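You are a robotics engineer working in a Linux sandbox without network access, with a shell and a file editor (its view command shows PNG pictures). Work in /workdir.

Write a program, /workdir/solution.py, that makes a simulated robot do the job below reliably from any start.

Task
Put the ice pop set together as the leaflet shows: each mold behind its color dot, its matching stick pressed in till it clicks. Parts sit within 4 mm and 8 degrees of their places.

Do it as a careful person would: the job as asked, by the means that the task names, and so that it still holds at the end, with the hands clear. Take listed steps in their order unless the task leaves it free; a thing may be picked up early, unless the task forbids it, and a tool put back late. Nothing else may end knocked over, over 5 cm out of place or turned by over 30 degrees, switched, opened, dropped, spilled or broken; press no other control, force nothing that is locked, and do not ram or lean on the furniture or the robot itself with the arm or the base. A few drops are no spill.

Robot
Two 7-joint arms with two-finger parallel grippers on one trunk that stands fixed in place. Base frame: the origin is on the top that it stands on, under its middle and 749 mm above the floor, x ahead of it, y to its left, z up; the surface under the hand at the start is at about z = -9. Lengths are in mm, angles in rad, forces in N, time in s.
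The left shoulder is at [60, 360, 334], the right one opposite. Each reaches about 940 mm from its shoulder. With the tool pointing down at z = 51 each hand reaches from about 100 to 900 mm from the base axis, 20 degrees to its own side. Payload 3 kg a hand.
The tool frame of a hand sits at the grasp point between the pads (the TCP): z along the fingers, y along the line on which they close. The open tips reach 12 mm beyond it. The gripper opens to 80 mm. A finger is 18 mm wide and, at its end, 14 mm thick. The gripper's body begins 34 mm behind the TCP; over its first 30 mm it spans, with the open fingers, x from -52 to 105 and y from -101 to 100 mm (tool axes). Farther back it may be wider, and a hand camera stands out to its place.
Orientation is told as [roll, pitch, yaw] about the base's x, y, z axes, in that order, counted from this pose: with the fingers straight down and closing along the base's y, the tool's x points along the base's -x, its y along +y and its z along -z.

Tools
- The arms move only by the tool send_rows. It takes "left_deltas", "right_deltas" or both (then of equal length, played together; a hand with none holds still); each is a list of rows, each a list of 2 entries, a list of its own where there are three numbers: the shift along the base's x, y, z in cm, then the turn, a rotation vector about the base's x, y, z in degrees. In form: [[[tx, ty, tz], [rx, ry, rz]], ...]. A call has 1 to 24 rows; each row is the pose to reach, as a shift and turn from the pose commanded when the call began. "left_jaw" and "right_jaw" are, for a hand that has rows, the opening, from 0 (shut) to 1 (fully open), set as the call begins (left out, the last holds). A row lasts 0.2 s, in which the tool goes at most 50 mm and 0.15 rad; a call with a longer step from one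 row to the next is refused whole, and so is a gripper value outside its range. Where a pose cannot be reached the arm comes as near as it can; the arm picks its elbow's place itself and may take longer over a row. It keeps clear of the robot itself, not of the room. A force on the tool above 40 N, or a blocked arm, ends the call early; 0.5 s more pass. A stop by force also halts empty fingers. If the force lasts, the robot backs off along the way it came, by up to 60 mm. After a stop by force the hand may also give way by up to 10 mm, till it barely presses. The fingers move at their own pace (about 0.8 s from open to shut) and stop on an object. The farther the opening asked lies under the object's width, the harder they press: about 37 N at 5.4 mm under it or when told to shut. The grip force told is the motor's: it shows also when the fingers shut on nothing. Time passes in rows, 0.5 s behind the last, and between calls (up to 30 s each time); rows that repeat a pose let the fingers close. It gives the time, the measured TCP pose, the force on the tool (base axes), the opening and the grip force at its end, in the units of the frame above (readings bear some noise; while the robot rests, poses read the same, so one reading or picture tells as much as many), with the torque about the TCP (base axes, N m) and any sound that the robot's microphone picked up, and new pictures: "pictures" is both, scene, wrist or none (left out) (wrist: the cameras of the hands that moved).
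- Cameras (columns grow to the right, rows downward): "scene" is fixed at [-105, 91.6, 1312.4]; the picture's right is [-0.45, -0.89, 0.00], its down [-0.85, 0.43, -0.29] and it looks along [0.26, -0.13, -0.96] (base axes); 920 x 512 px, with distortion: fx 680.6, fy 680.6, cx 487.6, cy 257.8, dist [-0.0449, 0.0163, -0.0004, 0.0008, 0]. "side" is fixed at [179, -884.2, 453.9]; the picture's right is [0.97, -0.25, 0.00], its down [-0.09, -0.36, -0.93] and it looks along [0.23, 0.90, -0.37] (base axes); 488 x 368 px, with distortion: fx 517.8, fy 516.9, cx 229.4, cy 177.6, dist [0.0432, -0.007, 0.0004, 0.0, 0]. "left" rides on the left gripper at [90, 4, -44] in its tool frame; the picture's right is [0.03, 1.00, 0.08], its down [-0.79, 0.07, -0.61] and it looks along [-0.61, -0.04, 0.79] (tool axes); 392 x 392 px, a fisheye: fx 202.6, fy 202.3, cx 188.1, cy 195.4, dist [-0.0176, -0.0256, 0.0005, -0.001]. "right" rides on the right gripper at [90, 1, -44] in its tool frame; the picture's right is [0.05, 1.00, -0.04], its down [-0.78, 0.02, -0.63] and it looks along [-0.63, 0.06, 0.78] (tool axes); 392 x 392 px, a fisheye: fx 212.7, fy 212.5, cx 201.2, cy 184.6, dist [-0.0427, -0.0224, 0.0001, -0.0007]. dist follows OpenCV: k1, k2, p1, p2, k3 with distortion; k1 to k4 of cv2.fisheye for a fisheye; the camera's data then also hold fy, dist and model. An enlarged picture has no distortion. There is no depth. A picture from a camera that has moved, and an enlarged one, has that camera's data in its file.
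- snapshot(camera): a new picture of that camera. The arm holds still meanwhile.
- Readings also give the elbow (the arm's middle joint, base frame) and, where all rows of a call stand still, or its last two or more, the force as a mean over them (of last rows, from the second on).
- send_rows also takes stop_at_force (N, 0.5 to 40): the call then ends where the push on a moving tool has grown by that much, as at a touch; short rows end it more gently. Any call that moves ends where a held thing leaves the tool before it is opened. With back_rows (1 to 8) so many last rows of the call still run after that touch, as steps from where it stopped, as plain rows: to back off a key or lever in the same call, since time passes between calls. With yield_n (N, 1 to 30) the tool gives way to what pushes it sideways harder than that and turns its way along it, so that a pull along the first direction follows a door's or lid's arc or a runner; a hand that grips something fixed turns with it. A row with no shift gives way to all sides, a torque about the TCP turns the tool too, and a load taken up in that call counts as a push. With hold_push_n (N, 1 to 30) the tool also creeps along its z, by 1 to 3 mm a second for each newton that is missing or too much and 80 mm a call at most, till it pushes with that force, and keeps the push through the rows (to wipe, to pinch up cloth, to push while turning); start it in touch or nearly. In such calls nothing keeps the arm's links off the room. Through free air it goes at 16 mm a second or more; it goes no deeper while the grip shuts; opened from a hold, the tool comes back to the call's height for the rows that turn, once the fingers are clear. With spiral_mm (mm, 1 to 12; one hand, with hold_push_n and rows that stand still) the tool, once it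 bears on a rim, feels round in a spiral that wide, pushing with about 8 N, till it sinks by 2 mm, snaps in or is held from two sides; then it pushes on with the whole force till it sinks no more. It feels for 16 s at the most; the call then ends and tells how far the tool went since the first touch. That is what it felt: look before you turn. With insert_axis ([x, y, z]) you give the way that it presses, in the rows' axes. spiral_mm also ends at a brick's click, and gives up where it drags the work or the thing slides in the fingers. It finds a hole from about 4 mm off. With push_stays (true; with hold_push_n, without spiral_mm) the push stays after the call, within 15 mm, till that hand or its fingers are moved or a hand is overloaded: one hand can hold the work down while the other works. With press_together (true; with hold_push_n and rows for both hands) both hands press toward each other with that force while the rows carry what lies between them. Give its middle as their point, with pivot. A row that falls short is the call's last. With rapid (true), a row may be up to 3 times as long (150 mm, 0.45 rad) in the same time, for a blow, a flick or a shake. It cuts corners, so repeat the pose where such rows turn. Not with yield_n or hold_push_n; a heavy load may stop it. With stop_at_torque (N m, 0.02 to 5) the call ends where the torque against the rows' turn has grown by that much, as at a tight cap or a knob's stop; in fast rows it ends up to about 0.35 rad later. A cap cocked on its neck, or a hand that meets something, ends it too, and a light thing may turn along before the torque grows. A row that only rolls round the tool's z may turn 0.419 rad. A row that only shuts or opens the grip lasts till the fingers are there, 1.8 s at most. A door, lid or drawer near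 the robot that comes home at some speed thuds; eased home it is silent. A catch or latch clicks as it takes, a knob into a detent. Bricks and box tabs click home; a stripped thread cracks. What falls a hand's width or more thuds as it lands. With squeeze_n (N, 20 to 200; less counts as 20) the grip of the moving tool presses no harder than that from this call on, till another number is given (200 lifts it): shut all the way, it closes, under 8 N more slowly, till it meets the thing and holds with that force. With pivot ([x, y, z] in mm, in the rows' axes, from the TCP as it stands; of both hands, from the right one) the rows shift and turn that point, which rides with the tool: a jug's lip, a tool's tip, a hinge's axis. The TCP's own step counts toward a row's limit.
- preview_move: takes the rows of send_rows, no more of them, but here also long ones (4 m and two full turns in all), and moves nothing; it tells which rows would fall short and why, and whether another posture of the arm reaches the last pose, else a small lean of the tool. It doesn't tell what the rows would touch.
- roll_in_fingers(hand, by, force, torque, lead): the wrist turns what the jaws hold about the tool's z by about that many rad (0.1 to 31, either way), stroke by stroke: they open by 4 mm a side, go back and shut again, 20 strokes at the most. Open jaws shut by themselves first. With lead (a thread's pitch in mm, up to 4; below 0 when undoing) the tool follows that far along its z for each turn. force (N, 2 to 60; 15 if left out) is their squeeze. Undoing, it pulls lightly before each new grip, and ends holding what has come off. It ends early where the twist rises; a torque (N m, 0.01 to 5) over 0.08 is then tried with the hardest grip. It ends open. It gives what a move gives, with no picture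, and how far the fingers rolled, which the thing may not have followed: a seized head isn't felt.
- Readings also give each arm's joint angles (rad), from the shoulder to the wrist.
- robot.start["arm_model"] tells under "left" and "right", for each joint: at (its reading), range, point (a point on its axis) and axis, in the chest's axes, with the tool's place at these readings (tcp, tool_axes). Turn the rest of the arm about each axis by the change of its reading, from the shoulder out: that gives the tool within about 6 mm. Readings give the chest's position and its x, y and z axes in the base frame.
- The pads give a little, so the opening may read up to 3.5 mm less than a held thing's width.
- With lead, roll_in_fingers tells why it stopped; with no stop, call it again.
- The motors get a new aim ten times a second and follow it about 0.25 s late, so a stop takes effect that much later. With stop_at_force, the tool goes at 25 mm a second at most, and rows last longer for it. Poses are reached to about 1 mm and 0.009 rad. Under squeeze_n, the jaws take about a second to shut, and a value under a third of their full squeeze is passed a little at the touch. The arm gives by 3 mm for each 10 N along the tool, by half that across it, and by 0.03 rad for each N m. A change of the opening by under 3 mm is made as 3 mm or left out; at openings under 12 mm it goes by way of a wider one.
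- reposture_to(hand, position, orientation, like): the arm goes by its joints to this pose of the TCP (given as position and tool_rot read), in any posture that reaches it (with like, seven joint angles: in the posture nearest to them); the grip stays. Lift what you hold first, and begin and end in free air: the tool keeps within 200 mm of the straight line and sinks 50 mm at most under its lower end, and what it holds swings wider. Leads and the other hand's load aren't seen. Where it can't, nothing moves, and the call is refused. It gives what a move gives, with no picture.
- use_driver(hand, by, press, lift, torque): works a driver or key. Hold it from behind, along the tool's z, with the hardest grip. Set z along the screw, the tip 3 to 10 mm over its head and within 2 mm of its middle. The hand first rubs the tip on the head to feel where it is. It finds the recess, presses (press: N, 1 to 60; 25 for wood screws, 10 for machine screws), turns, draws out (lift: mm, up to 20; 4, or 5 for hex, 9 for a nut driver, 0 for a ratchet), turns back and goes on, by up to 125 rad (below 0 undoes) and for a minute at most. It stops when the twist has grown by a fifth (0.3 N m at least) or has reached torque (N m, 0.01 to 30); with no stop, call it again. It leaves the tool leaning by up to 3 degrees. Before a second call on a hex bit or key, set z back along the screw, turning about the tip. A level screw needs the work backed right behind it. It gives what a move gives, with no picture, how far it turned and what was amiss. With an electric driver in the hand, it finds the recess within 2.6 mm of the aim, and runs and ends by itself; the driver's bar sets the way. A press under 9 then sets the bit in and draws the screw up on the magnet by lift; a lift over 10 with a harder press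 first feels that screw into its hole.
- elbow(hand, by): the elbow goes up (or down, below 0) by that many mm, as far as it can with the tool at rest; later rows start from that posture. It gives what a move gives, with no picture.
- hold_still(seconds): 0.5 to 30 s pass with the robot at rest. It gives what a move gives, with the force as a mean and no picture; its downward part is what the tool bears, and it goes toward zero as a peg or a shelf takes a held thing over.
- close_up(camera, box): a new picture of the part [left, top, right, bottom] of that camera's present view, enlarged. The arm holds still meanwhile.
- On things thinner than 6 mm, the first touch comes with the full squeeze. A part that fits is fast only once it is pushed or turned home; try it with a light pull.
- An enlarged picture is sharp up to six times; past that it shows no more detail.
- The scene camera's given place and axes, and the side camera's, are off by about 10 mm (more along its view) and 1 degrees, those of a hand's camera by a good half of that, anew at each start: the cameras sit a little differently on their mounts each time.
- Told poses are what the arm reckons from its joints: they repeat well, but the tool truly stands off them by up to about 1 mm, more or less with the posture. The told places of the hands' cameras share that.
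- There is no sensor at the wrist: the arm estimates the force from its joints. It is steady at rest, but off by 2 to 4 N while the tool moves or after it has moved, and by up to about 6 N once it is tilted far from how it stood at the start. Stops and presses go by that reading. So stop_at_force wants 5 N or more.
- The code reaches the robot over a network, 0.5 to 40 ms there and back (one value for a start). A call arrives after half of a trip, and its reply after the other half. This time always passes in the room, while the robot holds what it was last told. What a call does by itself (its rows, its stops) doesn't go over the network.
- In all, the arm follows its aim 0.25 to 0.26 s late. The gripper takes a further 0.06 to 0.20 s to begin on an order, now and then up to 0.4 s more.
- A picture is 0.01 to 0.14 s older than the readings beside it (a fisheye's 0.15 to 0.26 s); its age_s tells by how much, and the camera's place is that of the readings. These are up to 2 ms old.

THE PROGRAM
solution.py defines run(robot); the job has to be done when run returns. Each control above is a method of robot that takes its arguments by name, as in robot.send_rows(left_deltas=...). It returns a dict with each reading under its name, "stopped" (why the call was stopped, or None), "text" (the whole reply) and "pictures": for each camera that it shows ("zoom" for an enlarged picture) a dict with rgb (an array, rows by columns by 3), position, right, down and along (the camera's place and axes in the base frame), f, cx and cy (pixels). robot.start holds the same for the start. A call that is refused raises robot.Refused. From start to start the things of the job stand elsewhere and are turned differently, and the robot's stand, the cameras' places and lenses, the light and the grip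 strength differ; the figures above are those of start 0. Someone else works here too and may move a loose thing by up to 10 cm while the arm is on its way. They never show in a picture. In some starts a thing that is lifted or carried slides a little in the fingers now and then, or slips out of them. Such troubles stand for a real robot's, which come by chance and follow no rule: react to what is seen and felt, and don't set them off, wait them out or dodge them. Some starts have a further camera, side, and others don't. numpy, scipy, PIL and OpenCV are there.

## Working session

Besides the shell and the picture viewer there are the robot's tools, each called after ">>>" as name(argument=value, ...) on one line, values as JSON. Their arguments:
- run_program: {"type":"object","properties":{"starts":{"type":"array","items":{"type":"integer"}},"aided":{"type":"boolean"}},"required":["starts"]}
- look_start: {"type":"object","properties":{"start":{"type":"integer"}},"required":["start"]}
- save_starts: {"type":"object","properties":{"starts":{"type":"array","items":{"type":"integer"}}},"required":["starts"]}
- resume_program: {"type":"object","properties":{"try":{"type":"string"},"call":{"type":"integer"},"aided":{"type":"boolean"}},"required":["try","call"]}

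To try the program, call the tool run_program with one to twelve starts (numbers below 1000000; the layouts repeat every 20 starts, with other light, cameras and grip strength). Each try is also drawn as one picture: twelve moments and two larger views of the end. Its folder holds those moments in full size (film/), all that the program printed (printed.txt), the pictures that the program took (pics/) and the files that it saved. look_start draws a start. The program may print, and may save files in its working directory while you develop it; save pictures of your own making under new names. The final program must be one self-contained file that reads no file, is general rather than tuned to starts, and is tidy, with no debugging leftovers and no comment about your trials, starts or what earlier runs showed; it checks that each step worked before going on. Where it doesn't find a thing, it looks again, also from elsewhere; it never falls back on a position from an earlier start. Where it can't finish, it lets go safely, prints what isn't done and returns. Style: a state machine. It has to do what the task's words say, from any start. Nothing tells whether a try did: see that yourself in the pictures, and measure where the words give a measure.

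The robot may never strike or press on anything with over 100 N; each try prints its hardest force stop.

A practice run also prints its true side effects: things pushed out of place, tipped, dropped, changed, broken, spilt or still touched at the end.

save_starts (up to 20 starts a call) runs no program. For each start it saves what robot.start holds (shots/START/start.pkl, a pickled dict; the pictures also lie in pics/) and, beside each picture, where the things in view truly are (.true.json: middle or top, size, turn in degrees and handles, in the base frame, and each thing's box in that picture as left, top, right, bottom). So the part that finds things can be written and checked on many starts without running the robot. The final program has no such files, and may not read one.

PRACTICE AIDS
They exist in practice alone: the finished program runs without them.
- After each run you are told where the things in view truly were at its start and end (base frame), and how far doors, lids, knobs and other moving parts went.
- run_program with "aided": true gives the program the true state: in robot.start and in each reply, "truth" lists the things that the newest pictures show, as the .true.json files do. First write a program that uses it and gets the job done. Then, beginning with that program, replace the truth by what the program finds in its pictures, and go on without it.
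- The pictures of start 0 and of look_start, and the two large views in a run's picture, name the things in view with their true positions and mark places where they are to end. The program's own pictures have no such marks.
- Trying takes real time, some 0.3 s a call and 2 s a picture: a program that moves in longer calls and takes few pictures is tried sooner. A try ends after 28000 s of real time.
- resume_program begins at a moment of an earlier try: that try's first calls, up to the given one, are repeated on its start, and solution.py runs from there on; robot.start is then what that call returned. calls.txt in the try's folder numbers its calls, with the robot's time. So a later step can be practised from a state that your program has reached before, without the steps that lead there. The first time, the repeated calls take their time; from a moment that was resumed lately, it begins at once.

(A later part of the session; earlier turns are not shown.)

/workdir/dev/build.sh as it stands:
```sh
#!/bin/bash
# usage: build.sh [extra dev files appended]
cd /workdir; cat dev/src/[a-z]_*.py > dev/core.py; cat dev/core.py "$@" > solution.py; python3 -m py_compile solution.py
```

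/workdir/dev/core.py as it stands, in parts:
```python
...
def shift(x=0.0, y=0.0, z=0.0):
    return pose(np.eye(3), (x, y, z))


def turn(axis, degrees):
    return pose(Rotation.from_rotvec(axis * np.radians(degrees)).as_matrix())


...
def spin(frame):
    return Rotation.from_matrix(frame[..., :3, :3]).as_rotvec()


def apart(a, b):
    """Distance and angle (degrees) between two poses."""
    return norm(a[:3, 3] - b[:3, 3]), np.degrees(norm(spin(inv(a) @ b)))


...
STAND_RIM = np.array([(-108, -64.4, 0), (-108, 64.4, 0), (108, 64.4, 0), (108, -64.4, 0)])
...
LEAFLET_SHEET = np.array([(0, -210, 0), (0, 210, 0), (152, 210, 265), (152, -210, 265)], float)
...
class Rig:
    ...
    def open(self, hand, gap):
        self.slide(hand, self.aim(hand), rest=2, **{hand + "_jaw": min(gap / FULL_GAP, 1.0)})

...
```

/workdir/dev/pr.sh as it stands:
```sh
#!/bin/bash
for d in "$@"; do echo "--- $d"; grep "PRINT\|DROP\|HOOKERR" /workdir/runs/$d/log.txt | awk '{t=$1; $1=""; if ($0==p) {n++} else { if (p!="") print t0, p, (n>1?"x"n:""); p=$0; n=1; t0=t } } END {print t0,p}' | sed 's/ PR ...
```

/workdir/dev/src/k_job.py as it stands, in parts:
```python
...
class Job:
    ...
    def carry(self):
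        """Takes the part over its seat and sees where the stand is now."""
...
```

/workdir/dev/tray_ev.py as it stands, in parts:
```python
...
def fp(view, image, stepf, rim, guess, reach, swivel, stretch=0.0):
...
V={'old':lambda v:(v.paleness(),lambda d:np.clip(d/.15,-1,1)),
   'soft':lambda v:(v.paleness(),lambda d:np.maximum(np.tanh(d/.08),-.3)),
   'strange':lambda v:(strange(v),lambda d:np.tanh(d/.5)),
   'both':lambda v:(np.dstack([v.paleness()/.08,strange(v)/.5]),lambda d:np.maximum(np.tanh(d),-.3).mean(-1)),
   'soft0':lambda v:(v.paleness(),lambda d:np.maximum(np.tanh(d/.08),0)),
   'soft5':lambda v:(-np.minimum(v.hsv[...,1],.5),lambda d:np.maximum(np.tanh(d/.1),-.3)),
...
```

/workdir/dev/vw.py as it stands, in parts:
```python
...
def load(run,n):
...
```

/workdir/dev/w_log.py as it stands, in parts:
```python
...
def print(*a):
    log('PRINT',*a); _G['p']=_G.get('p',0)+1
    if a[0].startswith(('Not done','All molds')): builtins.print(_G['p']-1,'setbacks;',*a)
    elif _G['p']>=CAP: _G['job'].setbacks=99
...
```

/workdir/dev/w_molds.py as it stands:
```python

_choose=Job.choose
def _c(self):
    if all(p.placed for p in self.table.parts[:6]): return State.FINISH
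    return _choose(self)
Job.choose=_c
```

```bash
cd /workdir; dev/build.sh dev/w_log.py dev/w_molds.py; cd dev; cat > leaf_ev.py <<'E'
from tray_ev import *
C=pickle.load(open('tray_cases.pkl','rb'))
LF={}
for k in range(20):
    for f in glob.glob(f'/workdir/shots/{k}/**/*.true.json',recursive=True):
        d=json.load(open(f))
        for t in (d if isinstance(d,list) else d.get('things',[])):
            if 'leaflet' in t['name']: LF[k]=(t['centre'],t['yaw'])
rng=np.random.default_rng(0); R=[]
for run,n,k,guess in C:
    if sys.argv[1]=='leaf':
        if k not in LF: continue
        v,tb,_=load(run,n-2); row=[]
        for name in('old','soft'):
            sc,fr,s=fp(v,*V[name](v),LEAFLET_SHEET,shift(480,0,tb.level),240,40)
            row+=[sc,*(carry(fr,np.array([98.,0,0]))[:2]-LF[k][0][:2]),np.degrees(spin(fr)[2])-LF[k][1]-90]
        R.append(row)
        if max(np.abs(row))>22: print(run,n,np.array(row))
    else:
        v,tb,_=load(run,n-1); row=[]; g=shift(*rng.uniform(-70,70,2))@tb.stand@turn(Z,rng.uniform(-20,20))
        for name in('old','soft'):
            sc,fr,s=fp(v,*V[name](v),STAND_RIM*tb.scale,g,130,80); row+=[sc,*apart(fr,tb.stand)]
        R.append(row)
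        if max(row)>6 or min(row[0],row[3])<.5: print(run,n,np.array(row).round(2).tolist())
R=np.array(R); print(len(R),np.median(R,0),abs(R).max(0),R.min(0))
E
export OMP_NUM_THREADS=1; (python leaf_ev.py leaf > e1.txt 2>&1 &  python leaf_ev.py stand > e2.txt 2>&1; wait); cat e1.txt e2.txt
```

```text
124 [ 0.8  2.8  0.  -0.   0.8  2.7  0.  -0.1] [ 1.   9.   5.1  2.   1.  10.   5.1  2. ] [ 0.6 -0.3 -5.1 -2.   0.6 -0.3 -5.1 -2. ]
017_start38 13 [0.64, 12.42, 0.04, 0.75, 2.43, 0.04]
022_start43 67 [0.72, 6.72, 0.1, 0.73, 6.72, 0.1]
023_start69 13 [0.59, 10.52, 0.38, 0.65, 10.52, 0.69]
023_start71 89 [0.74, 8.07, 0.06, 0.75, 1.03, 0.06]
024_start73 13 [0.56, 2.26, 0.13, 0.53, 15.17, 0.64]
025_start85 67 [0.71, 11.31, 0.46, 0.72, 12.24, 0.46]
027_start89 118 [0.52, 8.82, 0.19, 0.51, 8.82, 0.19]
027_start90 101 [0.74, 12.04, 0.49, 0.73, 12.04, 0.49]
027_start93 13 [0.72, 12.81, 0.11, 0.74, 14.35, 0.11]
027_start93 111 [0.61, 13.62, 0.44, 0.61, 12.21, 0.06]
027_start95 121 [0.74, 7.0, 0.39, 0.73, 4.26, 0.39]
124 [0.9 1.3 0.3 0.9 1.2 0.2] [ 1.  13.6  1.3  1.  15.2  1.2] [0.5 0.1 0.  0.5 0.1 0. ]
```

```bash
cd /workdir; printf '\nEyes.find_tray=lambda s,v:None\n' > dev/w_notray.py; dev/build.sh dev/w_log.py dev/w_molds.py dev/w_notray.py; awk 'length>120' dev/core.py
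```

```text
(no output)
```

>>> run_program(starts=[108], aided=true)

```text
start 108: the program ran to its end; ended at 563 s after 353 calls; force stops 0; side effects: none; picture: runs/030_start108/film.png
truly, at the start (base frame, mm): ice pop stand middle [326.0, 2.0, 19.0], turned 179.0 degrees; red ice pop mold middle [312.0, 272.0, 10.0], turned 86.0 degrees; orange ice pop mold middle [422.0, 332.0, 10.0], turned 112.0 degrees; yellow ice pop mold middle [428.0, 195.0, 10.0], turned -90.0 degrees; green ice pop mold middle [307.0, 175.0, 10.0], turned 89.0 degrees; blue ice pop mold middle [427.0, 263.0, 10.0], turned 101.0 degrees; purple ice pop mold middle [318.0, 350.0, 10.0], turned 86.0 degrees; red ice pop stick middle [240.0, -336.0, 60.0], turned -120.0 degrees; orange ice pop stick middle [360.0, -219.0, 60.0], turned 59.0 degrees; yellow ice pop stick middle [259.0, -266.0, 60.0], turned -105.0 degrees; green ice pop stick middle [278.0, -197.0, 60.0], turned 89.0 degrees; blue ice pop stick middle [341.0, -289.0, 60.0], turned -102.0 degrees; purple ice pop stick middle [322.0, -359.0, 60.0], turned 80.0 degrees; mold tray middle [370.0, 268.0, 1.0], turned -94.0 degrees; leaflet middle [593.0, -47.0, 127.0], turned -93.0 degrees; bamboo drying board middle [300.0, -278.0, 28.0], turned -105.0 degrees
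truly, at the end (base frame, mm): ice pop stand middle [326.0, 2.0, 19.0], turned 179.0 degrees; red ice pop mold middle [395.0, -33.0, 44.0], turned 179.0 degrees; orange ice pop mold middle [325.0, -30.0, 44.0], turned -1.0 degrees; yellow ice pop mold middle [255.0, -29.0, 44.0], turned -2.0 degrees; green ice pop mold middle [397.0, 34.0, 44.0], turned -2.0 degrees; blue ice pop mold middle [327.0, 36.0, 44.0], turned -1.0 degrees; purple ice pop mold middle [256.0, 38.0, 44.0], turned -1.0 degrees; red ice pop stick middle [240.0, -336.0, 60.0], turned -120.0 degrees; orange ice pop stick middle [360.0, -219.0, 60.0], turned 59.0 degrees; yellow ice pop stick middle [259.0, -266.0, 60.0], turned -105.0 degrees; green ice pop stick middle [278.0, -197.0, 60.0], turned 89.0 degrees; blue ice pop stick middle [341.0, -289.0, 60.0], turned -102.0 degrees; purple ice pop stick middle [322.0, -359.0, 60.0], turned 80.0 degrees
0 setbacks; Not done: yellow stick, orange stick, red stick, purple stick, blue stick, green stick.
```

```bash
cd /workdir; grep "PICK green" -A16 runs/030_start108/log.txt | cut -c1-170; dev/build.sh dev/w_log.py
```

```text
 387.3 == PICK green mold call 247
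 387.3   plan green mold cost 7.8 left z -45 w 44 open 57 tilt 4 lift 110 [ 1.7  0.3 -1.1  2.5 -2.7 -0.5 -3. ]
 396.6   refit green mold [64] [0.85] [0.9 0.3] ERR [ 2.8  0.8 -0.7] tilt 86/86
 399.6     send left [305.1 175.   20.2] off [-1.4 -0.4  4. ] gap 57.0 F [-2.7  0.2  0.5] NOT REACHED stopped in row 5 (left hand): the force on the tool changed by as mu
 401.7     send left [306.  175.7  20. ] off [ 0.9  0.7 -0.2] gap 45.0 F [-1.9 -0.3 -0.6]   
 402.8     send left [306.  175.7  20. ] off [ 0.9  0.7 -0.2] gap 44.8 F [-2.  -0.2 -0.6]   
 403.9     send left [306.7 175.6  46.6] off [0.6 0.2 0.4] gap 44.8 F [-2.2  1.1  0.9]   
 405.4     send left [307.3 176.  131.6] off [1.2 0.6 0.5] gap 44.8 F [-2.2  0.2 -1.2]   
 405.4 == ROUTE green mold call 256
 405.4 == HAND_OVER green mold call 256
 407.9 REFUSED reposture_to it found no way there; nothing moved
 421.5   hold left [65, 66] [0.92] [ 2.2  0.2 -2.2] [ 0.5 -0.3 -0.7] ERR [ 0.7  0.3 -0.8] tilt 45/45
 426.9     send right [410.3 -15.5 243.8] off [-0.2  0.2 -0.2] gap 31.0 F [-0.7 -0.6  2.3]   
 428.0     send right [410.3 -15.5 243.8] off [-0.2  0.2 -0.2] gap 31.0 F [-0.5 -0.4  2.3]   
 431.0   hold right [67, 68] [0.95] [ 0.6 -0.1 -0.9] [ 0.6 -0.4 -0.4] ERR [ 0.2 -0.5 -0.8] tilt 44/44
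 431.0 == ROUTE green mold call 276
 431.0 == CARRY green mold call 276
```

>>> run_program(starts=[100,104,105], aided=true)

```text
start 100: the program ran to its end; ended at 989 s after 737 calls; force stops 0; side effects: none; picture: runs/031_start100/film.png
truly, at the start (base frame, mm): ice pop stand middle [311.0, -37.0, 16.0], turned -168.0 degrees; red ice pop mold middle [243.0, 175.0, 7.0], turned 105.0 degrees; orange ice pop mold middle [381.0, 115.0, 7.0], turned 130.0 degrees; yellow ice pop mold middle [343.0, 201.0, 7.0], turned 121.0 degrees; green ice pop mold middle [339.0, 297.0, 7.0], turned -76.0 degrees; blue ice pop mold middle [264.0, 96.0, 7.0], turned 62.0 degrees; purple ice pop mold middle [223.0, 255.0, 7.0], turned 105.0 degrees; red ice pop stick middle [497.0, -389.0, 54.0], turned -66.0 degrees; orange ice pop stick middle [383.0, -277.0, 54.0], turned -75.0 degrees; yellow ice pop stick middle [401.0, -343.0, 54.0], turned 105.0 degrees; green ice pop stick middle [479.0, -322.0, 54.0], turned -75.0 degrees; blue ice pop stick middle [461.0, -255.0, 54.0], turned 106.0 degrees; purple ice pop stick middle [419.0, -410.0, 54.0], turned 119.0 degrees; leaflet middle [603.0, 40.0, 124.0], turned -75.0 degrees; bamboo drying board middle [440.0, -333.0, 24.0], turned -75.0 degrees
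truly, at the end (base frame, mm): ice pop stand middle [310.0, -37.0, 16.0], turned -168.0 degrees; red ice pop mold middle [381.0, -53.0, 39.0], turned 12.0 degrees; orange ice pop mold middle [316.0, -69.0, 39.0], turned 12.0 degrees; yellow ice pop mold middle [251.0, -82.0, 39.0], turned 12.0 degrees; green ice pop mold middle [368.0, 8.0, 39.0], turned -167.0 degrees; blue ice pop mold middle [303.0, -6.0, 39.0], turned 13.0 degrees; purple ice pop mold middle [237.0, -21.0, 39.0], turned 12.0 degrees; red ice pop stick middle [382.0, -53.0, 73.0], turned 12.0 degrees; orange ice pop stick middle [317.0, -69.0, 72.0], turned 13.0 degrees; yellow ice pop stick middle [252.0, -82.0, 73.0], turned -167.0 degrees; green ice pop stick middle [369.0, 8.0, 72.0], turned 13.0 degrees; blue ice pop stick middle [304.0, -6.0, 73.0], turned -167.0 degrees; purple ice pop stick middle [238.0, -21.0, 73.0], turned -168.0 degrees; bamboo drying board middle [440.0, -333.0, 24.0], turned -75.0 degrees
1 setbacks; All molds are in the stand and all sticks have clicked.

start 104: the program ran to its end; ended at 1037 s after 710 calls; force stops 0; side effects: none; picture: runs/031_start104/film.png
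truly, at the start (base frame, mm): ice pop stand middle [291.0, -2.0, 20.0], turned 4.0 degrees; red ice pop mold middle [274.0, 303.0, 11.0], turned 90.0 degrees; orange ice pop mold middle [403.0, 224.0, 11.0], turned -75.0 degrees; yellow ice pop mold middle [385.0, 384.0, 11.0], turned -104.0 degrees; green ice pop mold middle [269.0, 231.0, 11.0], turned -98.0 degrees; blue ice pop mold middle [413.0, 299.0, 11.0], turned -91.0 degrees; purple ice pop mold middle [275.0, 382.0, 11.0], turned 90.0 degrees; red ice pop stick middle [283.0, -176.0, 60.0], turned -90.0 degrees; orange ice pop stick middle [284.0, -249.0, 60.0], turned -93.0 degrees; yellow ice pop stick middle [367.0, -320.0, 60.0], turned -95.0 degrees; green ice pop stick middle [367.0, -176.0, 60.0], turned 90.0 degrees; blue ice pop stick middle [283.0, -320.0, 60.0], turned -90.0 degrees; purple ice pop stick middle [367.0, -248.0, 60.0], turned 90.0 degrees; leaflet middle [586.0, 21.0, 127.0], turned -92.0 degrees; mold tray middle [334.0, 302.0, 2.0], turned -90.0 degrees; bamboo drying board middle [325.0, -248.0, 29.0], turned -90.0 degrees
truly, at the end (base frame, mm): ice pop stand middle [291.0, -2.0, 20.0], turned 4.0 degrees; red ice pop mold middle [218.0, 25.0, 44.0], turned 5.0 degrees; orange ice pop mold middle [289.0, 31.0, 44.0], turned 4.0 degrees; yellow ice pop mold middle [357.0, 37.0, 44.0], turned 4.0 degrees; green ice pop mold middle [223.0, -39.0, 44.0], turned 5.0 degrees; blue ice pop mold middle [293.0, -35.0, 44.0], turned -176.0 degrees; purple ice pop mold middle [363.0, -28.0, 44.0], turned -175.0 degrees; red ice pop stick middle [218.0, 25.0, 79.0], turned 5.0 degrees; orange ice pop stick middle [289.0, 31.0, 79.0], turned 5.0 degrees; yellow ice pop stick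 middle [357.0, 37.0, 79.0], turned 5.0 degrees; green ice pop stick middle [224.0, -39.0, 79.0], turned 5.0 degrees; blue ice pop stick middle [292.0, -35.0, 79.0], turned 5.0 degrees; purple ice pop stick middle [363.0, -28.0, 79.0], turned -175.0 degrees
0 setbacks; All molds are in the stand and all sticks have clicked.

start 105: the program ran to its end; ended at 1039 s after 739 calls; force stops 1, the hardest at 116 N; side effects: none; picture: runs/031_start105/film.png
truly, at the start (base frame, mm): ice pop stand middle [364.0, 92.0, 20.0], turned -74.0 degrees; red ice pop mold middle [301.0, 362.0, 12.0], turned 92.0 degrees; orange ice pop mold middle [410.0, 286.0, 12.0], turned 110.0 degrees; yellow ice pop mold middle [417.0, 381.0, 12.0], turned 102.0 degrees; green ice pop mold middle [419.0, 452.0, 12.0], turned -97.0 degrees; blue ice pop mold middle [303.0, 271.0, 12.0], turned 113.0 degrees; purple ice pop mold middle [299.0, 440.0, 12.0], turned 92.0 degrees; red ice pop stick middle [329.0, -159.0, 56.0], turned 83.0 degrees; orange ice pop stick middle [404.0, -94.0, 56.0], turned -89.0 degrees; yellow ice pop stick middle [405.0, -158.0, 56.0], turned -89.0 degrees; green ice pop stick middle [330.0, -224.0, 56.0], turned -89.0 degrees; blue ice pop stick middle [406.0, -222.0, 56.0], turned -89.0 degrees; purple ice pop stick middle [328.0, -95.0, 56.0], turned -89.0 degrees; leaflet middle [636.0, 94.0, 130.0], turned -88.0 degrees; mold tray middle [359.0, 364.0, 4.0], turned -88.0 degrees; bamboo drying board middle [367.0, -159.0, 28.0], turned -89.0 degrees
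truly, at the end (base frame, mm): ice pop stand middle [364.0, 92.0, 20.0], turned -74.0 degrees; red ice pop mold middle [377.0, 160.0, 42.0], turned 105.0 degrees; orange ice pop mold middle [393.0, 100.0, 42.0], turned 106.0 degrees; yellow ice pop mold middle [410.0, 40.0, 42.0], turned 106.0 degrees; green ice pop mold middle [320.0, 145.0, 42.0], turned 106.0 degrees; blue ice pop mold middle [337.0, 84.0, 42.0], turned 106.0 degrees; purple ice pop mold middle [352.0, 24.0, 42.0], turned 106.0 degrees; red ice pop stick middle [377.0, 160.0, 74.0], turned 105.0 degrees; orange ice pop stick middle [393.0, 100.0, 73.0], turned -74.0 degrees; yellow ice pop stick middle [410.0, 41.0, 73.0], turned -74.0 degrees; green ice pop stick middle [320.0, 145.0, 73.0], turned -74.0 degrees; blue ice pop stick middle [337.0, 84.0, 73.0], turned -74.0 degrees; purple ice pop stick middle [352.0, 25.0, 73.0], turned -74.0 degrees; mold tray middle [357.0, 365.0, 4.0], turned -89.0 degrees
2 setbacks; All molds are in the stand and all sticks have clicked.
```

```bash
cd /workdir; dev/pr.sh 031_start100 031_start105; grep -n "PRINT" -B22 -A8 runs/031_start105/log.txt | head -75 | cut -c1-420
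```

```text
--- 031_start100
96.6  yellow mold, pick: it isn't where it was 
989.1  All molds are in the stand and all sticks have clicked.
--- 031_start105
376.7  blue mold, pick: no hand can get at it 
413.0  purple mold, pick: the hand didn't get down to it 
1038.9  All molds are in the stand and all sticks have clicked.
166- 334.8     send right [340.  -10.4 238.5] off [-0.6 -0.  -0. ] gap 26.5 F [ 1.7  0.3 -2.8]   
167- 335.9     send right [340.1 -10.4 238.5] off [-0.5 -0.  -0. ] gap 26.5 F [ 1.5  0.3 -2.7]   
168- 339.1   hold right [55, 56] [0.89] [-0.5  0.  -0.4] [-0.6  0.3 -0.3] ERR [0.1 0.8 0.2] tilt 49/48
169- 339.1 == ROUTE green mold call 227
170- 339.1 == CARRY green mold call 227
171- 351.3   watch True [ -76.4 -288.4 -175.4]
172- 352.2   stand 57 True [1.0] [364.1  92.1  43.2] -74.4 ('TRUE', [364.0, 92.0], -74.0)
173- 352.2 == SET_IN green mold call 235
174- 352.2   hold right [59, 60] [0.91] [ 0.   0.3 -0.7] [-0.1 -0.1  0.1] ERR [0.1 0.1 0.2] tilt 1/1
175- 353.5     send right [318.7 144.1 181.4] off [-0.4 -0.1  0.2] gap 26.5 F [ 0.8 -0.6 -1.1]   
176- 356.0     send right [319.2 144.5 131.5] off [0.1 0.3 0.3] gap 26.5 F [-0.8  0.8 -0.9]   
177- 358.9     send right [319.5 144.6  75.9] off [0.4 0.4 0.7] gap 26.5 F [-0.4  0.9  0.8]   
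178- 363.3 == CHECK green mold call 243
179- 363.3   refit green mold [61, 62] [0.96] [0.4 0.3] ERR [-0.7  0.1  1.1] tilt 0/0
180- 363.3 == CHOOSE green mold call 245
181- 363.3   plan purple mold cost 12.2 left z -31 w 40 open 53 tilt 4 lift 110 [ 1.2  0.3 -1.8  2.8 -2.3 -0.5  1.8]
182- 363.3   plan blue mold cost 12.1 right z -31 w 40 open 53 tilt 4 lift 110 [ 0.8  0.7  0.4  1.7 -0.4  0.8  1.1]
183- 363.3 == APPROACH blue mold call 245
184- 363.3   plan blue mold cost 12.1 right z -31 w 40 open 53 tilt 4 lift 110 [ 0.8  0.7  0.4  1.7 -0.4  0.8  1.1]
185- 376.7   refit blue mold [63] [0.88] [5.7 0.8] ERR [ 1.   0.7 -0.1] tilt 86/86
186- 376.7 == PICK blue mold call 250
187- 376.7   plan blue mold cost inf None None None
188: 376.7 PRINT blue mold, pick: no hand can get at it
189- 376.7 == RECOVER blue mold call 250
190- 379.6 == SURVEY blue mold call 253
191- 384.8   stand 65 True [] [363.7  91.8  43.2] -74.3 ('TRUE', [364.0, 92.0], -74.0)
192- 384.8   refit purple mold [66, 67] [0.92] [4.  0.7] ERR [-1.   0.9 -0. ] tilt 86/86
193- 384.8   refit blue mold [66, 67] [0.85] [1.7 0.8] ERR [-0.4  0.7 -0.1] tilt 86/86
194- 384.8   refit yellow stick [66, 67] [1.0] [0.1 0.1] ERR [-0.4  0.8  0.8] tilt 0/0
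195- 384.8   refit orange stick [66, 67] [1.0] [0.2 0.8] ERR [-0.3  1.2  0.8] tilt 0/0
196- 384.8   refit red stick [66, 67] [1.0] [0.1 0.1] ERR [-0.3  0.6  0.8] tilt 0/0
197- 384.8   refit purple stick [66, 67] [0.99] [0.  0.1] ERR [-0.2  0.9  0.8] tilt 0/0
198- 384.8   refit blue stick [66, 67] [1.0] [0.1 0.2] ERR [-0.6  0.4  0.8] tilt 0/0
199- 384.8   refit green stick [66, 67] [0.99] [0.  0.2] ERR [-0.4  1.1  0.8] tilt 0/0
200- 384.8 == CHOOSE blue mold call 259
201- 384.8   plan purple mold cost 10.5 left z -50 w 39 open 46 tilt 4 lift 110 [ 1.3  0.3 -1.9  2.8 -2.4 -0.5  1.9]
202- 384.8   plan blue mold cost inf None None None
203- 384.8 == APPROACH purple mold call 259
204- 384.8   plan purple mold cost 10.5 left z -50 w 39 open 46 tilt 4 lift 110 [ 1.3  0.3 -1.9  2.8 -2.4 -0.5  1.9]
205- 403.2   refit purple mold [68] [0.91] [4.4 0.2] ERR [ 0.4  0.9 -0.1] tilt 86/86
206- 403.2 == PICK purple mold call 265
207- 403.2   plan purple mold cost 8.9 left z -50 w 39 open 52 tilt 4 lift 110 [ 1.3  0.3 -1.9  2.8 -2.4 -0.5  1.9]
208- 413.0     send left [283.4 435.3  82.7] off [-0.7 -0.1 14.4] gap 52.0 F [-0.6 -0.6 -0.4] NOT REACHED stopped in row 3 (left hand): the arm was blocked (arm near the robot's body); the commanded pose is now the measured one ["stopped in row 3 (left hand): the arm was blocked (arm near the robot's body); the commanded pose is now the measured one"]
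209: 413.0 PRINT purple mold, pick: the hand didn't get down to it
210- 413.0 == RECOVER purple mold call 268
211- 416.5 == SURVEY purple mold call 271
212- 422.2   stand 70 True [] [363.7  91.8  43.2] -74.4 ('TRUE', [364.0, 92.0], -74.0)
213- 422.2   refit purple mold [71, 72] [0.91] [1.6 0.7] ERR [-1.  1. -0.] tilt 86/86
214- 422.2   refit blue mold [71, 72] [0.84] [1.6 0.6] ERR [-0.4  0.7 -0.1] tilt 86/86
215- 422.2   refit yellow stick [71, 72] [0.99] [0.  0.1] ERR [-0.5  0.8  0.8] tilt 0/0
216- 422.2   refit orange stick [71, 72] [1.0] [0.2 0.8] ERR [-0.3  1.2  0.8] tilt 0/0
217- 422.2   refit red stick [71, 72] [1.0] [0.1 0.1] ERR [-0.3  0.6  0.8] tilt 0/0
--
560-1000.7     send right [319.1 146.  112.7] off [0.1 1.  5.8] gap 11.4 F [-0.7  0.5  7.8]   
561-1001.6     send right [319.  146.1 110.2] off [0.  1.1 5.3] gap 11.4 F [ 0.2 -0.5  6.7]   
562-1002.5     send right [319.1 146.2 109.2] off [0.1 1.2 6.3] gap 11.4 F [-0.2 -1.7  9.2]   
563-1003.4     send right [319.1 146.2 106.1] off [0.1 1.2 5.2] gap 11.4 F [-1.8 -1.8  8.6]   
564-1004.3     send right [319.2 146.  105.6] off [0.2 1.  6.7] gap 11.2 F [-1.7 -1.8 11.2]   
565-1005.2     send right [319.3 146.2 105.6] off [0.3 1.2 8.7] gap 11.4 F [-2.1 -5.3 17.3]   
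566-1006.1     send right [319.5 146.4 103.6] off [0.5 1.4 8.7] gap 11.4 F [-2.6 -4.1 16.7]   
567-1007.0     send right [319.7 146.5 100.7] off [0.7 1.5 7.8] gap 11.4 F [-1.1 -2.2 16.6]   ['heard: snap']
568-1008.0     send right [319.6 146.3 100.6] off [0.6 1.3 9.7] gap 11.4 F [-0.8 -2.2 20.1]   
569-1009.1     send right [318.7 145.9 101.9] off [-0.9 -0.4  0.8] gap 11.4 F [-2.1  0.6 -1.8]   
570-1013.0 == CHECK green stick call 720
571-1013.0   refit green stick [160, 161] [1.0] [0.6 0.3] ERR [-0.5  0.2  1.5] tilt 0/1
572-1013.0 == CHOOSE green stick call 722
573-1013.0 == INSPECT None call 722
574-1034.5   stand 162 True [0.98] [363.8  92.7  43.2] -74.4 ('TRUE', [364.0, 92.0], -74.0)
575-1034.5   refit yellow stick [162, 163, 164, 165] [0.99] [2.2 0.7] ERR [-0.3  0.3 -0.1] tilt 0/0
576-1034.5   refit orange stick [162, 163, 164, 165] [0.95] [1.8 0.5] ERR [-0.3  1.1  0.2] tilt 0/0
577-1034.5   refit red stick [162, 163, 164, 165] [0.98] [1.8 0.4] ERR [-0.8  0.7 -0.8] tilt 0/1
578-1034.5   refit purple stick [162, 163, 164, 165] [0.96] [1.7 0.3] ERR [-0.4  0.4  0.4] tilt 0/0
579-1034.5   refit blue stick [162, 163, 164, 165] [0.98] [1.6 0.1] ERR [-0.7  0.9  0.4] tilt 0/0
580-1034.5   refit green stick [162, 163, 164, 165] [0.96] [1.7 0.1] ERR [-0.5  0.6  0.3] tilt 0/1
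581-1034.5 == FINISH None call 737
```

```bash
cd /workdir; cat runs/031_start105/printed.txt; sed -n 262,270p runs/031_start105/calls.txt; grep -l "was blocked" runs/*/log.txt; grep -h "was blocked" runs/*/log.txt | cut -c1-220; grep -n "NOT REACHED" runs/031_start105/log.txt | cut -c1-200; sed -n '25,$p' dev/src/c_arm.py; cat dev/fake.py | head -60
```

```text
2 setbacks; All molds are in the stand and all sticks have clicked.
262 400.5 s reposture_to
263 402.3 s reposture_to
264 403.2 s send_rows
265 403.2 s close_up
266 410.4 s send_rows
267 411.2 s reposture_to
268 413.0 s send_rows
269 413.9 s send_rows
270 414.8 s send_rows
runs/013_start9/log.txt
runs/017_start39/log.txt
runs/025_start81/log.txt
runs/031_start105/log.txt
 656.5     send left [221.7 317.7 122. ] off [-3.6  0.3 58.7] gap 49.0 F [ 1.2 -1.   0.3] NOT REACHED stopped in row 2 (left hand): the arm was blocked (arm near the robot's body); the commanded pose is now the measured 
 917.2     send right [ 209.6 -311.5  112.7] off [ 1.5  0.1 -0.2] gap 37.2 F [1.4 0.2 0.9] NOT REACHED stopped in row 2 (right hand): the arm was blocked (arm near the robot's body); the commanded pose is now the measure
 493.0     send left [389.5 349.   97.7] off [13.   1.7  3. ] gap 59.5 F [-0.4 -1.2  1.3] NOT REACHED stopped in row 2 (left hand): the arm was blocked (arm near the robot's body); the commanded pose is now the measured 
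 394.7     send left [232.9 257.1  76.5] off [ 0.3 -0.3 22.1] gap 0.0 F [-2.1 -0.3  0.8] NOT REACHED stopped in row 5 (left hand): the arm was blocked (arm near the robot's body); the commanded pose is now the measured o
 413.0     send left [283.4 435.3  82.7] off [-0.7 -0.1 14.4] gap 52.0 F [-0.6 -0.6 -0.4] NOT REACHED stopped in row 3 (left hand): the arm was blocked (arm near the robot's body); the commanded pose is now the measured 
82: 128.9     send right [409.2  40.3  74.8] off [0.3 0.  0.5] gap 27.3 F [0.9 0.2 0.4] NOT REACHED stopped in row 12 (right hand): the force on the tool changed by as much as was asked; the commanded
145: 287.9     send right [375.4 160.5  75.5] off [0.  0.2 0.7] gap 26.5 F [-2.1 -1.4 -1.5] NOT REACHED stopped in row 12 (right hand): the force on the tool changed by as much as was asked; the comma
208: 413.0     send left [283.4 435.3  82.7] off [-0.7 -0.1 14.4] gap 52.0 F [-0.6 -0.6 -0.4] NOT REACHED stopped in row 3 (left hand): the arm was blocked (arm near the robot's body); the commanded p
257: 543.0     send left [292.2 265.5  38.3] off [ 1.5 -0.5  6.3] gap 0.0 F [ 1.4 -3.9  2.9] NOT REACHED stopped in row 15 (left hand): the force on the tool changed by as much as was asked; the comma
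259: 544.8     send left [296.6 274.1  38.9] off [-45.6 -78.    2.1] gap 0.0 F [ 0.7 -4.2  2.7] NOT REACHED stopped in row 3 (left hand): the force on the tool passed its limit at 116 N (the readings 
320: 693.4     send right [408.7  40.8 130.5] off [ 0.3  0.2 25.4] gap 11.4 F [-0.6  1.2 -2.5] NOT REACHED stopped in row 5 (right hand): the force on the tool changed by as much as was asked; the com
370: 755.0     send right [391.4 100.9 124.7] off [-0.4  0.5 19.3] gap 11.4 F [-1.3 -1.  -1.3] NOT REACHED stopped in row 8 (right hand): the force on the tool changed by as much as was asked; the com
417: 815.1     send right [375.3 162.3 124.8] off [ 0.5  0.8 19.7] gap 11.4 F [ 1.5  0.1 -2.3] NOT REACHED stopped in row 8 (right hand): the force on the tool changed by as much as was asked; the com
463: 874.5     send right [352.2  24.9 124.7] off [ 0.5  0.4 20.3] gap 11.4 F [-1.1 -1.2 -1.9] NOT REACHED stopped in row 7 (right hand): the force on the tool changed by as much as was asked; the com
508: 933.8     send right [335.2  85.8 124.5] off [ 0.2  1.  19.8] gap 11.4 F [-2.  -0.9 -0.5] NOT REACHED stopped in row 8 (right hand): the force on the tool changed by as much as was asked; the com
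551: 992.5     send right [319.3 145.7 124.9] off [ 0.3  0.7 20.1] gap 11.4 F [-0.1 -1.  -3.7] NOT REACHED stopped in row 7 (right hand): the force on the tool changed by as much as was asked; the com
class Arm:
    """Kinematics and bulk of one arm.  Postures are arrays of n by 7 joint angles."""

    def __init__(self, model, chest, side):
        self.rest = np.array(model["at"])
        self.low, self.high = np.array(model["range"]).T
        self.points = carry(chest, model["point"])
        self.axes = unit(np.array(model["axis"])) @ chest[:3, :3].T
        self.screws = pose(np.cross(np.eye(3), self.axes[:, None]), np.cross(self.points, self.axes))
        self.screws[:, 3, 3] = 0
        tool_x, _, tool_z = np.array(model["tool_axes"])
        self.rest_tool = chest @ facing(tool_z, tool_x, model["tcp"])
        _, shoulder, bend, elbow, wrist, _, flange = self.points
        forearm = self.axes[4] * np.sign(self.axes[4] @ (wrist - elbow))
        inward = -side * self.axes[5]
        upper = shoulder + 0.75 * (bend - shoulder)
        links = [(0, shoulder - 65 * self.axes[1], shoulder + 65 * self.axes[1], 58),
                 (1, shoulder, upper, 60), (2, upper, elbow, 58),
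                 (2, elbow - 58 * self.axes[3], elbow + 58 * self.axes[3], 57),
                 (3, elbow, wrist - 290 * forearm, 58), (3, wrist - 290 * forearm, wrist - 200 * forearm, 58),
                 (4, wrist - 180 * forearm + 55 * inward, wrist + 80 * inward, 48),
                 (4, wrist, wrist + 60 * inward, 54), (5, wrist, flange - 107 * self.rest_tool[:3, 2], 52)]
        self.link_joints = [link[0] for link in links]
        self.links = np.array([capsule(*link[1:]) for link in links])
        foot = shoulder * (1, 1, 0)
        self.column = np.array([capsule(foot, shoulder, 60), capsule(foot, foot + 120 * Z, 92),
                                capsule(shoulder - Z, shoulder, 92), put(shift(*foot), box((-140, 70), 85, (-15, 2)))])

    def frames(self, postures):
        out, frame = [], np.eye(4)
        for screw, angles in zip(self.screws, (postures - self.rest).T[..., None, None]):
            frame = frame @ (np.eye(4) + np.sin(angles) * screw + (1 - np.cos(angles)) * (screw @ screw))
            out.append(frame)
        return np.stack(out, 1)

    def tools(self, postures):
        return self.frames(postures)[:, -1] @ self.rest_tool

    def bulk(self, postures, riding):
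        """Boxes of the links and of all that rides on the tool."""
        frames = self.frames(postures)
        return np.concatenate([put(frames[:, self.link_joints], self.links),
                               put(frames[:, -1:] @ self.rest_tool, riding)], 1)

    def twists(self, postures):
        """How each joint moves the tool: shift of the base's origin and turn, 6 by 7."""
        frames = self.frames(postures)
        axes = (frames[..., :3, :3] @ self.axes[..., None])[..., 0]
        points = (frames[..., :3, :3] @ self.points[..., None])[..., 0] + frames[..., :3, 3]
        return np.concatenate([np.cross(points, axes), axes], 2).swapaxes(1, 2), frames[:, -1] @ self.rest_tool

    def crowding(self, postures):
        return np.maximum(0, postures - self.high + 0.3) - np.maximum(0, self.low + 0.3 - postures)

    def strain(self, postures):
        """How ill a posture lends itself to straight moves of the tool."""
        _, lean, swing, bend, twist, _, _ = postures.T
        leaning_back, stretched = ramp(lean, -1.0, -1.5), ramp(bend, 1.0, 0.6)
        strain = 0.5 * swing ** 2 + 15 * (self.crowding(postures) ** 2).sum(1) + 2 * (leaning_back + stretched)
        return np.where((abs(twist) > 2.2) & (lean < 0.2), np.inf, strain)

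    def solve(self, goals, seeds, relax=0):
        """Postures for tool poses, and which of them reach.  For `relax` rounds the strain is eased too."""
        postures, lever = np.array(seeds, float), 300.0
        for left in range(relax + 12, -1, -1):
            jacobian, tools = self.twists(postures)
            miss = np.hstack([(goals - tools)[:, :3, 3] / lever, spin(goals @ inv(tools))])
            if left == 0:
                return postures, norm(miss, axis=1) < 0.004
            jacobian[:, :3] += np.cross(jacobian[:, 3:], tools[:, :3, 3:], axis=1)
            jacobian[:, :3] /= lever
            freedom = np.clip(np.minimum(postures - self.low, self.high - postures) / 0.2, 0, 1) ** 3
            weighted = (jacobian * freedom[:, None]).swapaxes(1, 2)
            inverse = weighted @ inv(jacobian @ weighted + 3e-4 * np.eye(6))
            ease = np.zeros_like(postures)
            if left > 12:
                ease = -self.crowding(postures)
                ease[:, 2] += 0.15 * (0.6 * np.array(seeds)[:, 2] - postures[:, 2])
            rest = miss - np.einsum("nij,nj->ni", jacobian, ease)
            step = ease + np.einsum("nij,nj->ni", inverse, rest)
            step /= np.maximum(1, abs(step).max(1, keepdims=True) / 0.4)
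            postures = np.clip(postures + step, self.low + 0.05, self.high - 0.05)

    def seeds(self, goal):
        """Elbow-up postures to search for a tool pose from.  A wrist turned outward reaches close to the foot."""
        reach = goal[:3, 3] - self.points[0]
        heading = np.sign(self.axes[0, 2]) * np.arctan2(reach[1], reach[0])
        kinds = ((-0.4, 0, 0, 0.9), (-0.4, -0.8, -0.8, 0.9), (-0.4, 0.8, 0.8, 0.9),
                 (0.5, -1.2, -2.3, 0), (0.5, 1.2, 2.3, 0))
        return np.array([(heading - swing, lean, swing, 2.5, twist, bend, roll)
                         for lean, swing, twist, bend in kinds for roll in (-2.8, -0.8, 1.2)])


from data import *
import json
COL=['yellow','orange','red','purple','blue','green']
def truth(n):
    N={}
    for f in glob.glob(f'/workdir/shots/{n}/pics/*.true.json'):
        for t in json.load(open(f))['things']: N[t['name']]=t
    return N
class FR:
    class Refused(Exception): pass
    def __init__(s,n): s.start=pickle.load(open(f'/workdir/shots/{n}/start.pkl','rb'))
class FakeRig(Rig):
    n=0
    def told_tool(s,h): return s.arms[h].tools(s.posture(h)[None])[0]
    def swing(s,h,g,q): s.reading[h+'_joint angles']=q; s.n+=1
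    def slide(s,h,g,**k):
        q,ok=s.arms[h].solve(g[None],s.posture(h)[None]); s.reading[h+'_joint angles']=q[0]
        if not ok[0]: print('SLIDE FAIL')
    def open(s,h,g): s.reading[h+'_finger_gap']=g
DBG=[]
def world(n):
    T=truth(n); st=T['ice pop stand']; sc=st['size'][0]/216
    tb=Table(flat_pose(*st['centre'][:2],st['foot_top_z'][1],st['yaw']),sc,COL)
    l=T['leaflet']; tb.leaflet=put(flat_pose(*l['centre'][:2],tb.level,l['yaw']+90)@shift(-96),LEAFLET_BOXES)
    if 'mold tray' in T: t=T['mold tray']; tb.note_tray(flat_pose(*t['centre'][:2],tb.level,t['yaw']+90),t['size'][0]/270)
    for p in tb.parts:
        t=T[f'{p.color} ice pop {p.kind}']; tb.note(p,flat_pose(*t['centre'],t['yaw'])@turn(X,t['tilt'])@shift(*-p.shape.middle))
    rig=FakeRig(FR(n)); return tb,rig,Mover(rig,tb.obstacles)
def do(tb,rig,mv,p):
    o=''; s=tb.seat(p); seats=[s,s@turn(Z,180)]
    for rep in range(3):
        k=mv.plan_pick(p,p.pose,s); c,h,g,q,L=k.cost,k.hand,k.grasp,k.posture,k.lift
        if h is None: raise Setback('no grasp')
        tool=p.pose@g.tool; mv.park(OTHER[h]); rig.open(h,g.opening)
        mv.travel(h,tool@shift(z=-L),q); [rig.slide(h,tool@shift(z=-d)) for d in (55,0)]; rig.open(h,g.width)
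        room=clearance(put(tool,hand_boxes(g.opening))[None],mv.around(h,but=[p]))[0]
        o+=h[0].upper()+'f'*int(abs(q[4])>1.8)+'s'*(L<LIFT)
        if c>(5.5 if g.top else 9): o+='(c%.1f t%.0f z%.0f r%.0f w%.0f)'%(c,np.degrees(np.arccos(-tool[2,2])),g.tool[2,3]/tb.scale,room,g.width)
        mv.hold=Hold(h,p,g,inv(g.tool)); p.pose=None; [rig.slide(h,shift(z=d)@tool) for d in (55,L)]
        for _ in range(3):
            if g.top and (r:=mv.plan_set_down(seats,HOVER)):
                pl,q=r[0]; mv.park(OTHER[h]); mv.travel(h,shift(z=HOVER)@pl@g.tool,q)
                if not mv.watch(s): o+=' NOWATCH'
                else:
                    e=(rig.camera(OTHER[h])-s)[:3,3]@rig.tool(h)[:3,:3]; a=np.degrees(np.arctan2(abs(e[0]),abs(e[1])))
                    if a>55: o+=' w%.0f'%a
                room=clearance(put(pl@g.tool,hand_boxes(g.width+8))[None],mv.around(h,but=[p,tb.twin(p)]))[0]
                if room<6: o+=' in%.0f'%room
                mv.hold=None; p.pose=pl; return o
            G=takeovers(p,g.tool,g.width,True); r=None
            if G and mv.setting_in(OTHER[h],p,G[0],s)<DETOUR: r=mv.plan_handover(G)
            if r is None and (lying_rest(p,g.tool)@g.tool)[2,2]>STEEP: r=mv.plan_handover(takeovers(p,g.tool,g.width,False)); o+=' SIDE'
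            if r is None:
                r=mv.plan_set_down(mv.free_places(tb.level),LIFT)
                if not r: raise Setback(o+' no place')
                for pl,q in r:
                    if mv.plan_pick(p,pl,s).cost<DETOUR: break
                mv.travel(h,shift(z=LIFT)@pl@g.tool,q); mv.hold=None; tb.note(p,pl); o+=' RELAY%s '%pl[:2,3].round(); break
            H,g2,qg,qt=r; k=OTHER[h]; mv.travel(h,H@g.tool,qg); rig.open(k,g2.opening); mv.travel(k,H@g2.tool@shift(z=-70),qt); rig.slide(k,H@g2.tool); rig.open(k,g2.width)
            rig.open(h,g.opening); rig.slide(h,H@g.tool@shift(z=-80)); mv.hold=Hold(k,p,g2,inv(g2.tool)); mv.park(h); h,g=k,g2
```

```bash
cd /workdir; sed -n 250,285p runs/031_start105/log.txt | cut -c1-520; grep -h " drag .*(" runs/*/log.txt | cut -c1-200;  grep -l " drag .*(" runs/*/log.txt; cd dev; python vw.py 031_start105 63 71 86 87 88 89 raw
```

```text
 516.4 == CHECK purple mold call 329
 516.4   refit purple mold [83, 84] [0.97] [0.3 0.2] ERR [0.1 0.  1.1] tilt 0/0
 516.4 == CHOOSE purple mold call 331
 516.4   plan blue mold cost inf None None None
 516.4 == MAKE_ROOM blue mold call 331
 516.4   plan blue mold cost 8.4 right z -50 w 39 open 52 tilt 4 lift 110 [ 0.9  0.9  0.4  1.3 -0.5  1.   1.1]
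 516.4   drag blue mold ('left', array([290.5, 266.2,  37.9]), array([340.5, 352.8,  37.9]), [-0.34, 0.0, -0.94])
 543.0     send left [292.2 265.5  38.3] off [ 1.5 -0.5  6.3] gap 0.0 F [ 1.4 -3.9  2.9] NOT REACHED stopped in row 15 (left hand): the force on the tool changed by as much as was asked; the commanded pose now lies on the row's line, as far along as the tool got ["stopped in row 15 (left hand): the force on the tool changed by as much as was asked; the commanded pose now lies on the row's line, as far along as the tool got"]
 543.7     send left [292.2 265.5  37.9] off [-0.   0.   1.1] gap 0.0 F [ 1.8 -4.4  6.3]   
 544.8     send left [296.6 274.1  38.9] off [-45.6 -78.    2.1] gap 0.0 F [ 0.7 -4.2  2.7] NOT REACHED stopped in row 3 (left hand): the force on the tool passed its limit at 116 N (the readings are from after the stop); the commanded pose is now the measured one ['stopped in row 3 (left hand): the force on the tool passed its limit at 116 N (the readings are from after the stop); the commanded pose is now the measured one']
 546.5 == CHOOSE blue mold call 341
 546.5 == SEARCH blue mold call 341
 567.9   locate blue mold [85, 86, 87, 88, 89] 0.94 0.94 [304.3 276.5  13.4] ERR [-0.7  0.5  1.4] tilt 87/86
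 567.9 == CHOOSE blue mold call 357
 567.9   plan blue mold cost 10.8 right z -31 w 40 open 47 tilt 3 lift 110 [ 0.9  0.7  0.4  1.7 -0.4  0.8  1.1]
 567.9 == APPROACH blue mold call 357
 567.9   plan blue mold cost 10.8 right z -31 w 40 open 47 tilt 3 lift 110 [ 0.9  0.7  0.4  1.7 -0.4  0.8  1.1]
 591.5   refit blue mold [90] [0.92] [0.5 0.1] ERR [-0.2  0.3  1.3] tilt 87/86
 591.5 == PICK blue mold call 363
 591.5   plan blue mold cost 10.8 right z -31 w 40 open 47 tilt 3 lift 110 [ 0.9  0.7  0.4  1.7 -0.4  0.8  1.1]
 597.9   refit blue mold [91] [0.93] [0.3 0.1] ERR [-0.5  0.4  1.2] tilt 87/86
 602.6     send right [311.1 279.1  20.9] off [0.1 0.1 0.6] gap 40.6 F [0.6 0.8 0.7]   
 603.7     send right [311.1 279.1  20.9] off [0.1 0.1 0.6] gap 40.6 F [-0.6 -1.3  1.2]   
 604.9     send right [311.3 279.   45. ] off [ 0.2  0.  -0.3] gap 40.6 F [-2.5  0.4 -2.4]   
 606.4     send right [310.6 278.4 130.2] off [-0.5 -0.6 -0.1] gap 40.6 F [ 0.3 -0.1 -2.9]   
 606.4 == ROUTE blue mold call 372
 606.4 == HAND_OVER blue mold call 372
 617.6   hold right [92, 93] [0.99] [-0.2 -0.1  1.5] [-0.  -0.9 -0.3] ERR [-0.3  1.1  0.1] tilt 49/50
 622.8     send left [341.8  12.2 240.9] off [-0.4 -0.5  0.3] gap 26.5 F [ 1.8 -4.1  1.7]   
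 624.0     send left [341.8  12.2 241. ] off [-0.4 -0.5  0.4] gap 26.5 F [ 1.6 -3.9  1.7]   
 627.2   hold left [94, 95] [0.92] [-0.4  0.5 -0.4] [ 0.6 -0.1  0.5] ERR [-0.2  1.   0.3] tilt 50/50
 627.2 == ROUTE blue mold call 388
 627.2 == CARRY blue mold call 388
 639.6   watch True [  -2.5  293.4 -170.5]
 640.5   stand 96 True [0.98] [364.   92.6  43.2] -74.4 ('TRUE', [364.0, 92.0], -74.0)
 640.5 == SET_IN blue mold call 397
1581.5   drag purple stick ('right', array([348. , -89.1,  53.1]), array([407.1, -99.6,  53.1]), [0.0, 0.0, -1.0])
 385.8   drag yellow mold ('right', array([295.7, -11.1,  42.4]), array([165.8,  63.9,  42.4]), [-0.17, -0.67, -0.72])
 976.7   drag yellow stick ('right', array([ 403.7, -401.5,   29.3]), array([ 463.7, -401.5,   29.3]), [0.0, 0.0, -1.0])
1019.5   drag yellow stick ('right', array([ 403.9, -401.5,   29.5]), array([ 463. , -412. ,   29.5]), [0.0, 0.0, -1.0])
1061.9   drag yellow stick ('right', array([ 404.1, -401.7,   29.5]), array([ 463.2, -412.1,   29.5]), [0.0, 0.0, -1.0])
1104.1   drag yellow stick ('right', array([ 404.4, -401.3,   29.4]), array([ 463.4, -411.7,   29.4]), [0.0, 0.0, -1.0])
1146.6   drag yellow stick ('right', array([ 404.5, -401.5,   29.6]), array([ 463.6, -411.9,   29.6]), [0.0, 0.0, -1.0])
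1279.6   drag orange stick ('right', array([420.1, -74.2,  29.7]), array([420.1, -14.2,  29.7]), [0.0, 0.0, -1.0])
 699.6   drag green mold ('left', array([181.7,  16.2,  37.1]), array([135.8, -22.4,  37.1]), [0.0, 0.0, -1.0])
1192.6   drag yellow stick ('left', array([280. , -63.8,  54.6]), array([ 165.1, -160.2,   54.6]), [0.0, 0.0, -1.0])
1604.5   drag purple mold ('right', array([136.5, -29.2,  97.6]), array([ 85.2, 111.7,  97.6]), [0.0, 0.0, -1.0])
1720.8   drag purple mold ('right', array([142.4, -34.6,  97.6]), array([142.4,  65.4,  97.6]), [0.0, 0.0, -1.0])
3153.6   drag green mold ('right', array([255.7,  57.7, 101.7]), array([281.8, 205.4, 101.7]), [0.0, 0.0, -1.0])
 370.2   drag orange mold ('left', array([232.1, 257.7,  29.4]), array([255.1, 238.4,  29.4]), [0.0, 0.0, -1.0])
 431.8   drag red mold ('left', array([141.2,  19.4,  33.4]), array([ 44.8, 134.3,  33.4]), [-0.33, -0.09, -0.94])
 818.9   drag yellow stick ('left', array([ 245.6, -111.9,   36.7]), array([ 147.1, -129.2,   36.7]), [0.33, -0.09, -0.94])
 516.4   drag blue mold ('left', array([290.5, 266.2,  37.9]), array([340.5, 352.8,  37.9]), [-0.34, 0.0, -0.94])
runs/021_start44/log.txt
runs/021_start58/log.txt
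runs/022_start42/log.txt
runs/022_start43/log.txt
runs/022_start47/log.txt
runs/022_start49/log.txt
runs/025_start81/log.txt
runs/025_start83/log.txt
runs/027_start88/log.txt
runs/031_start105/log.txt
```

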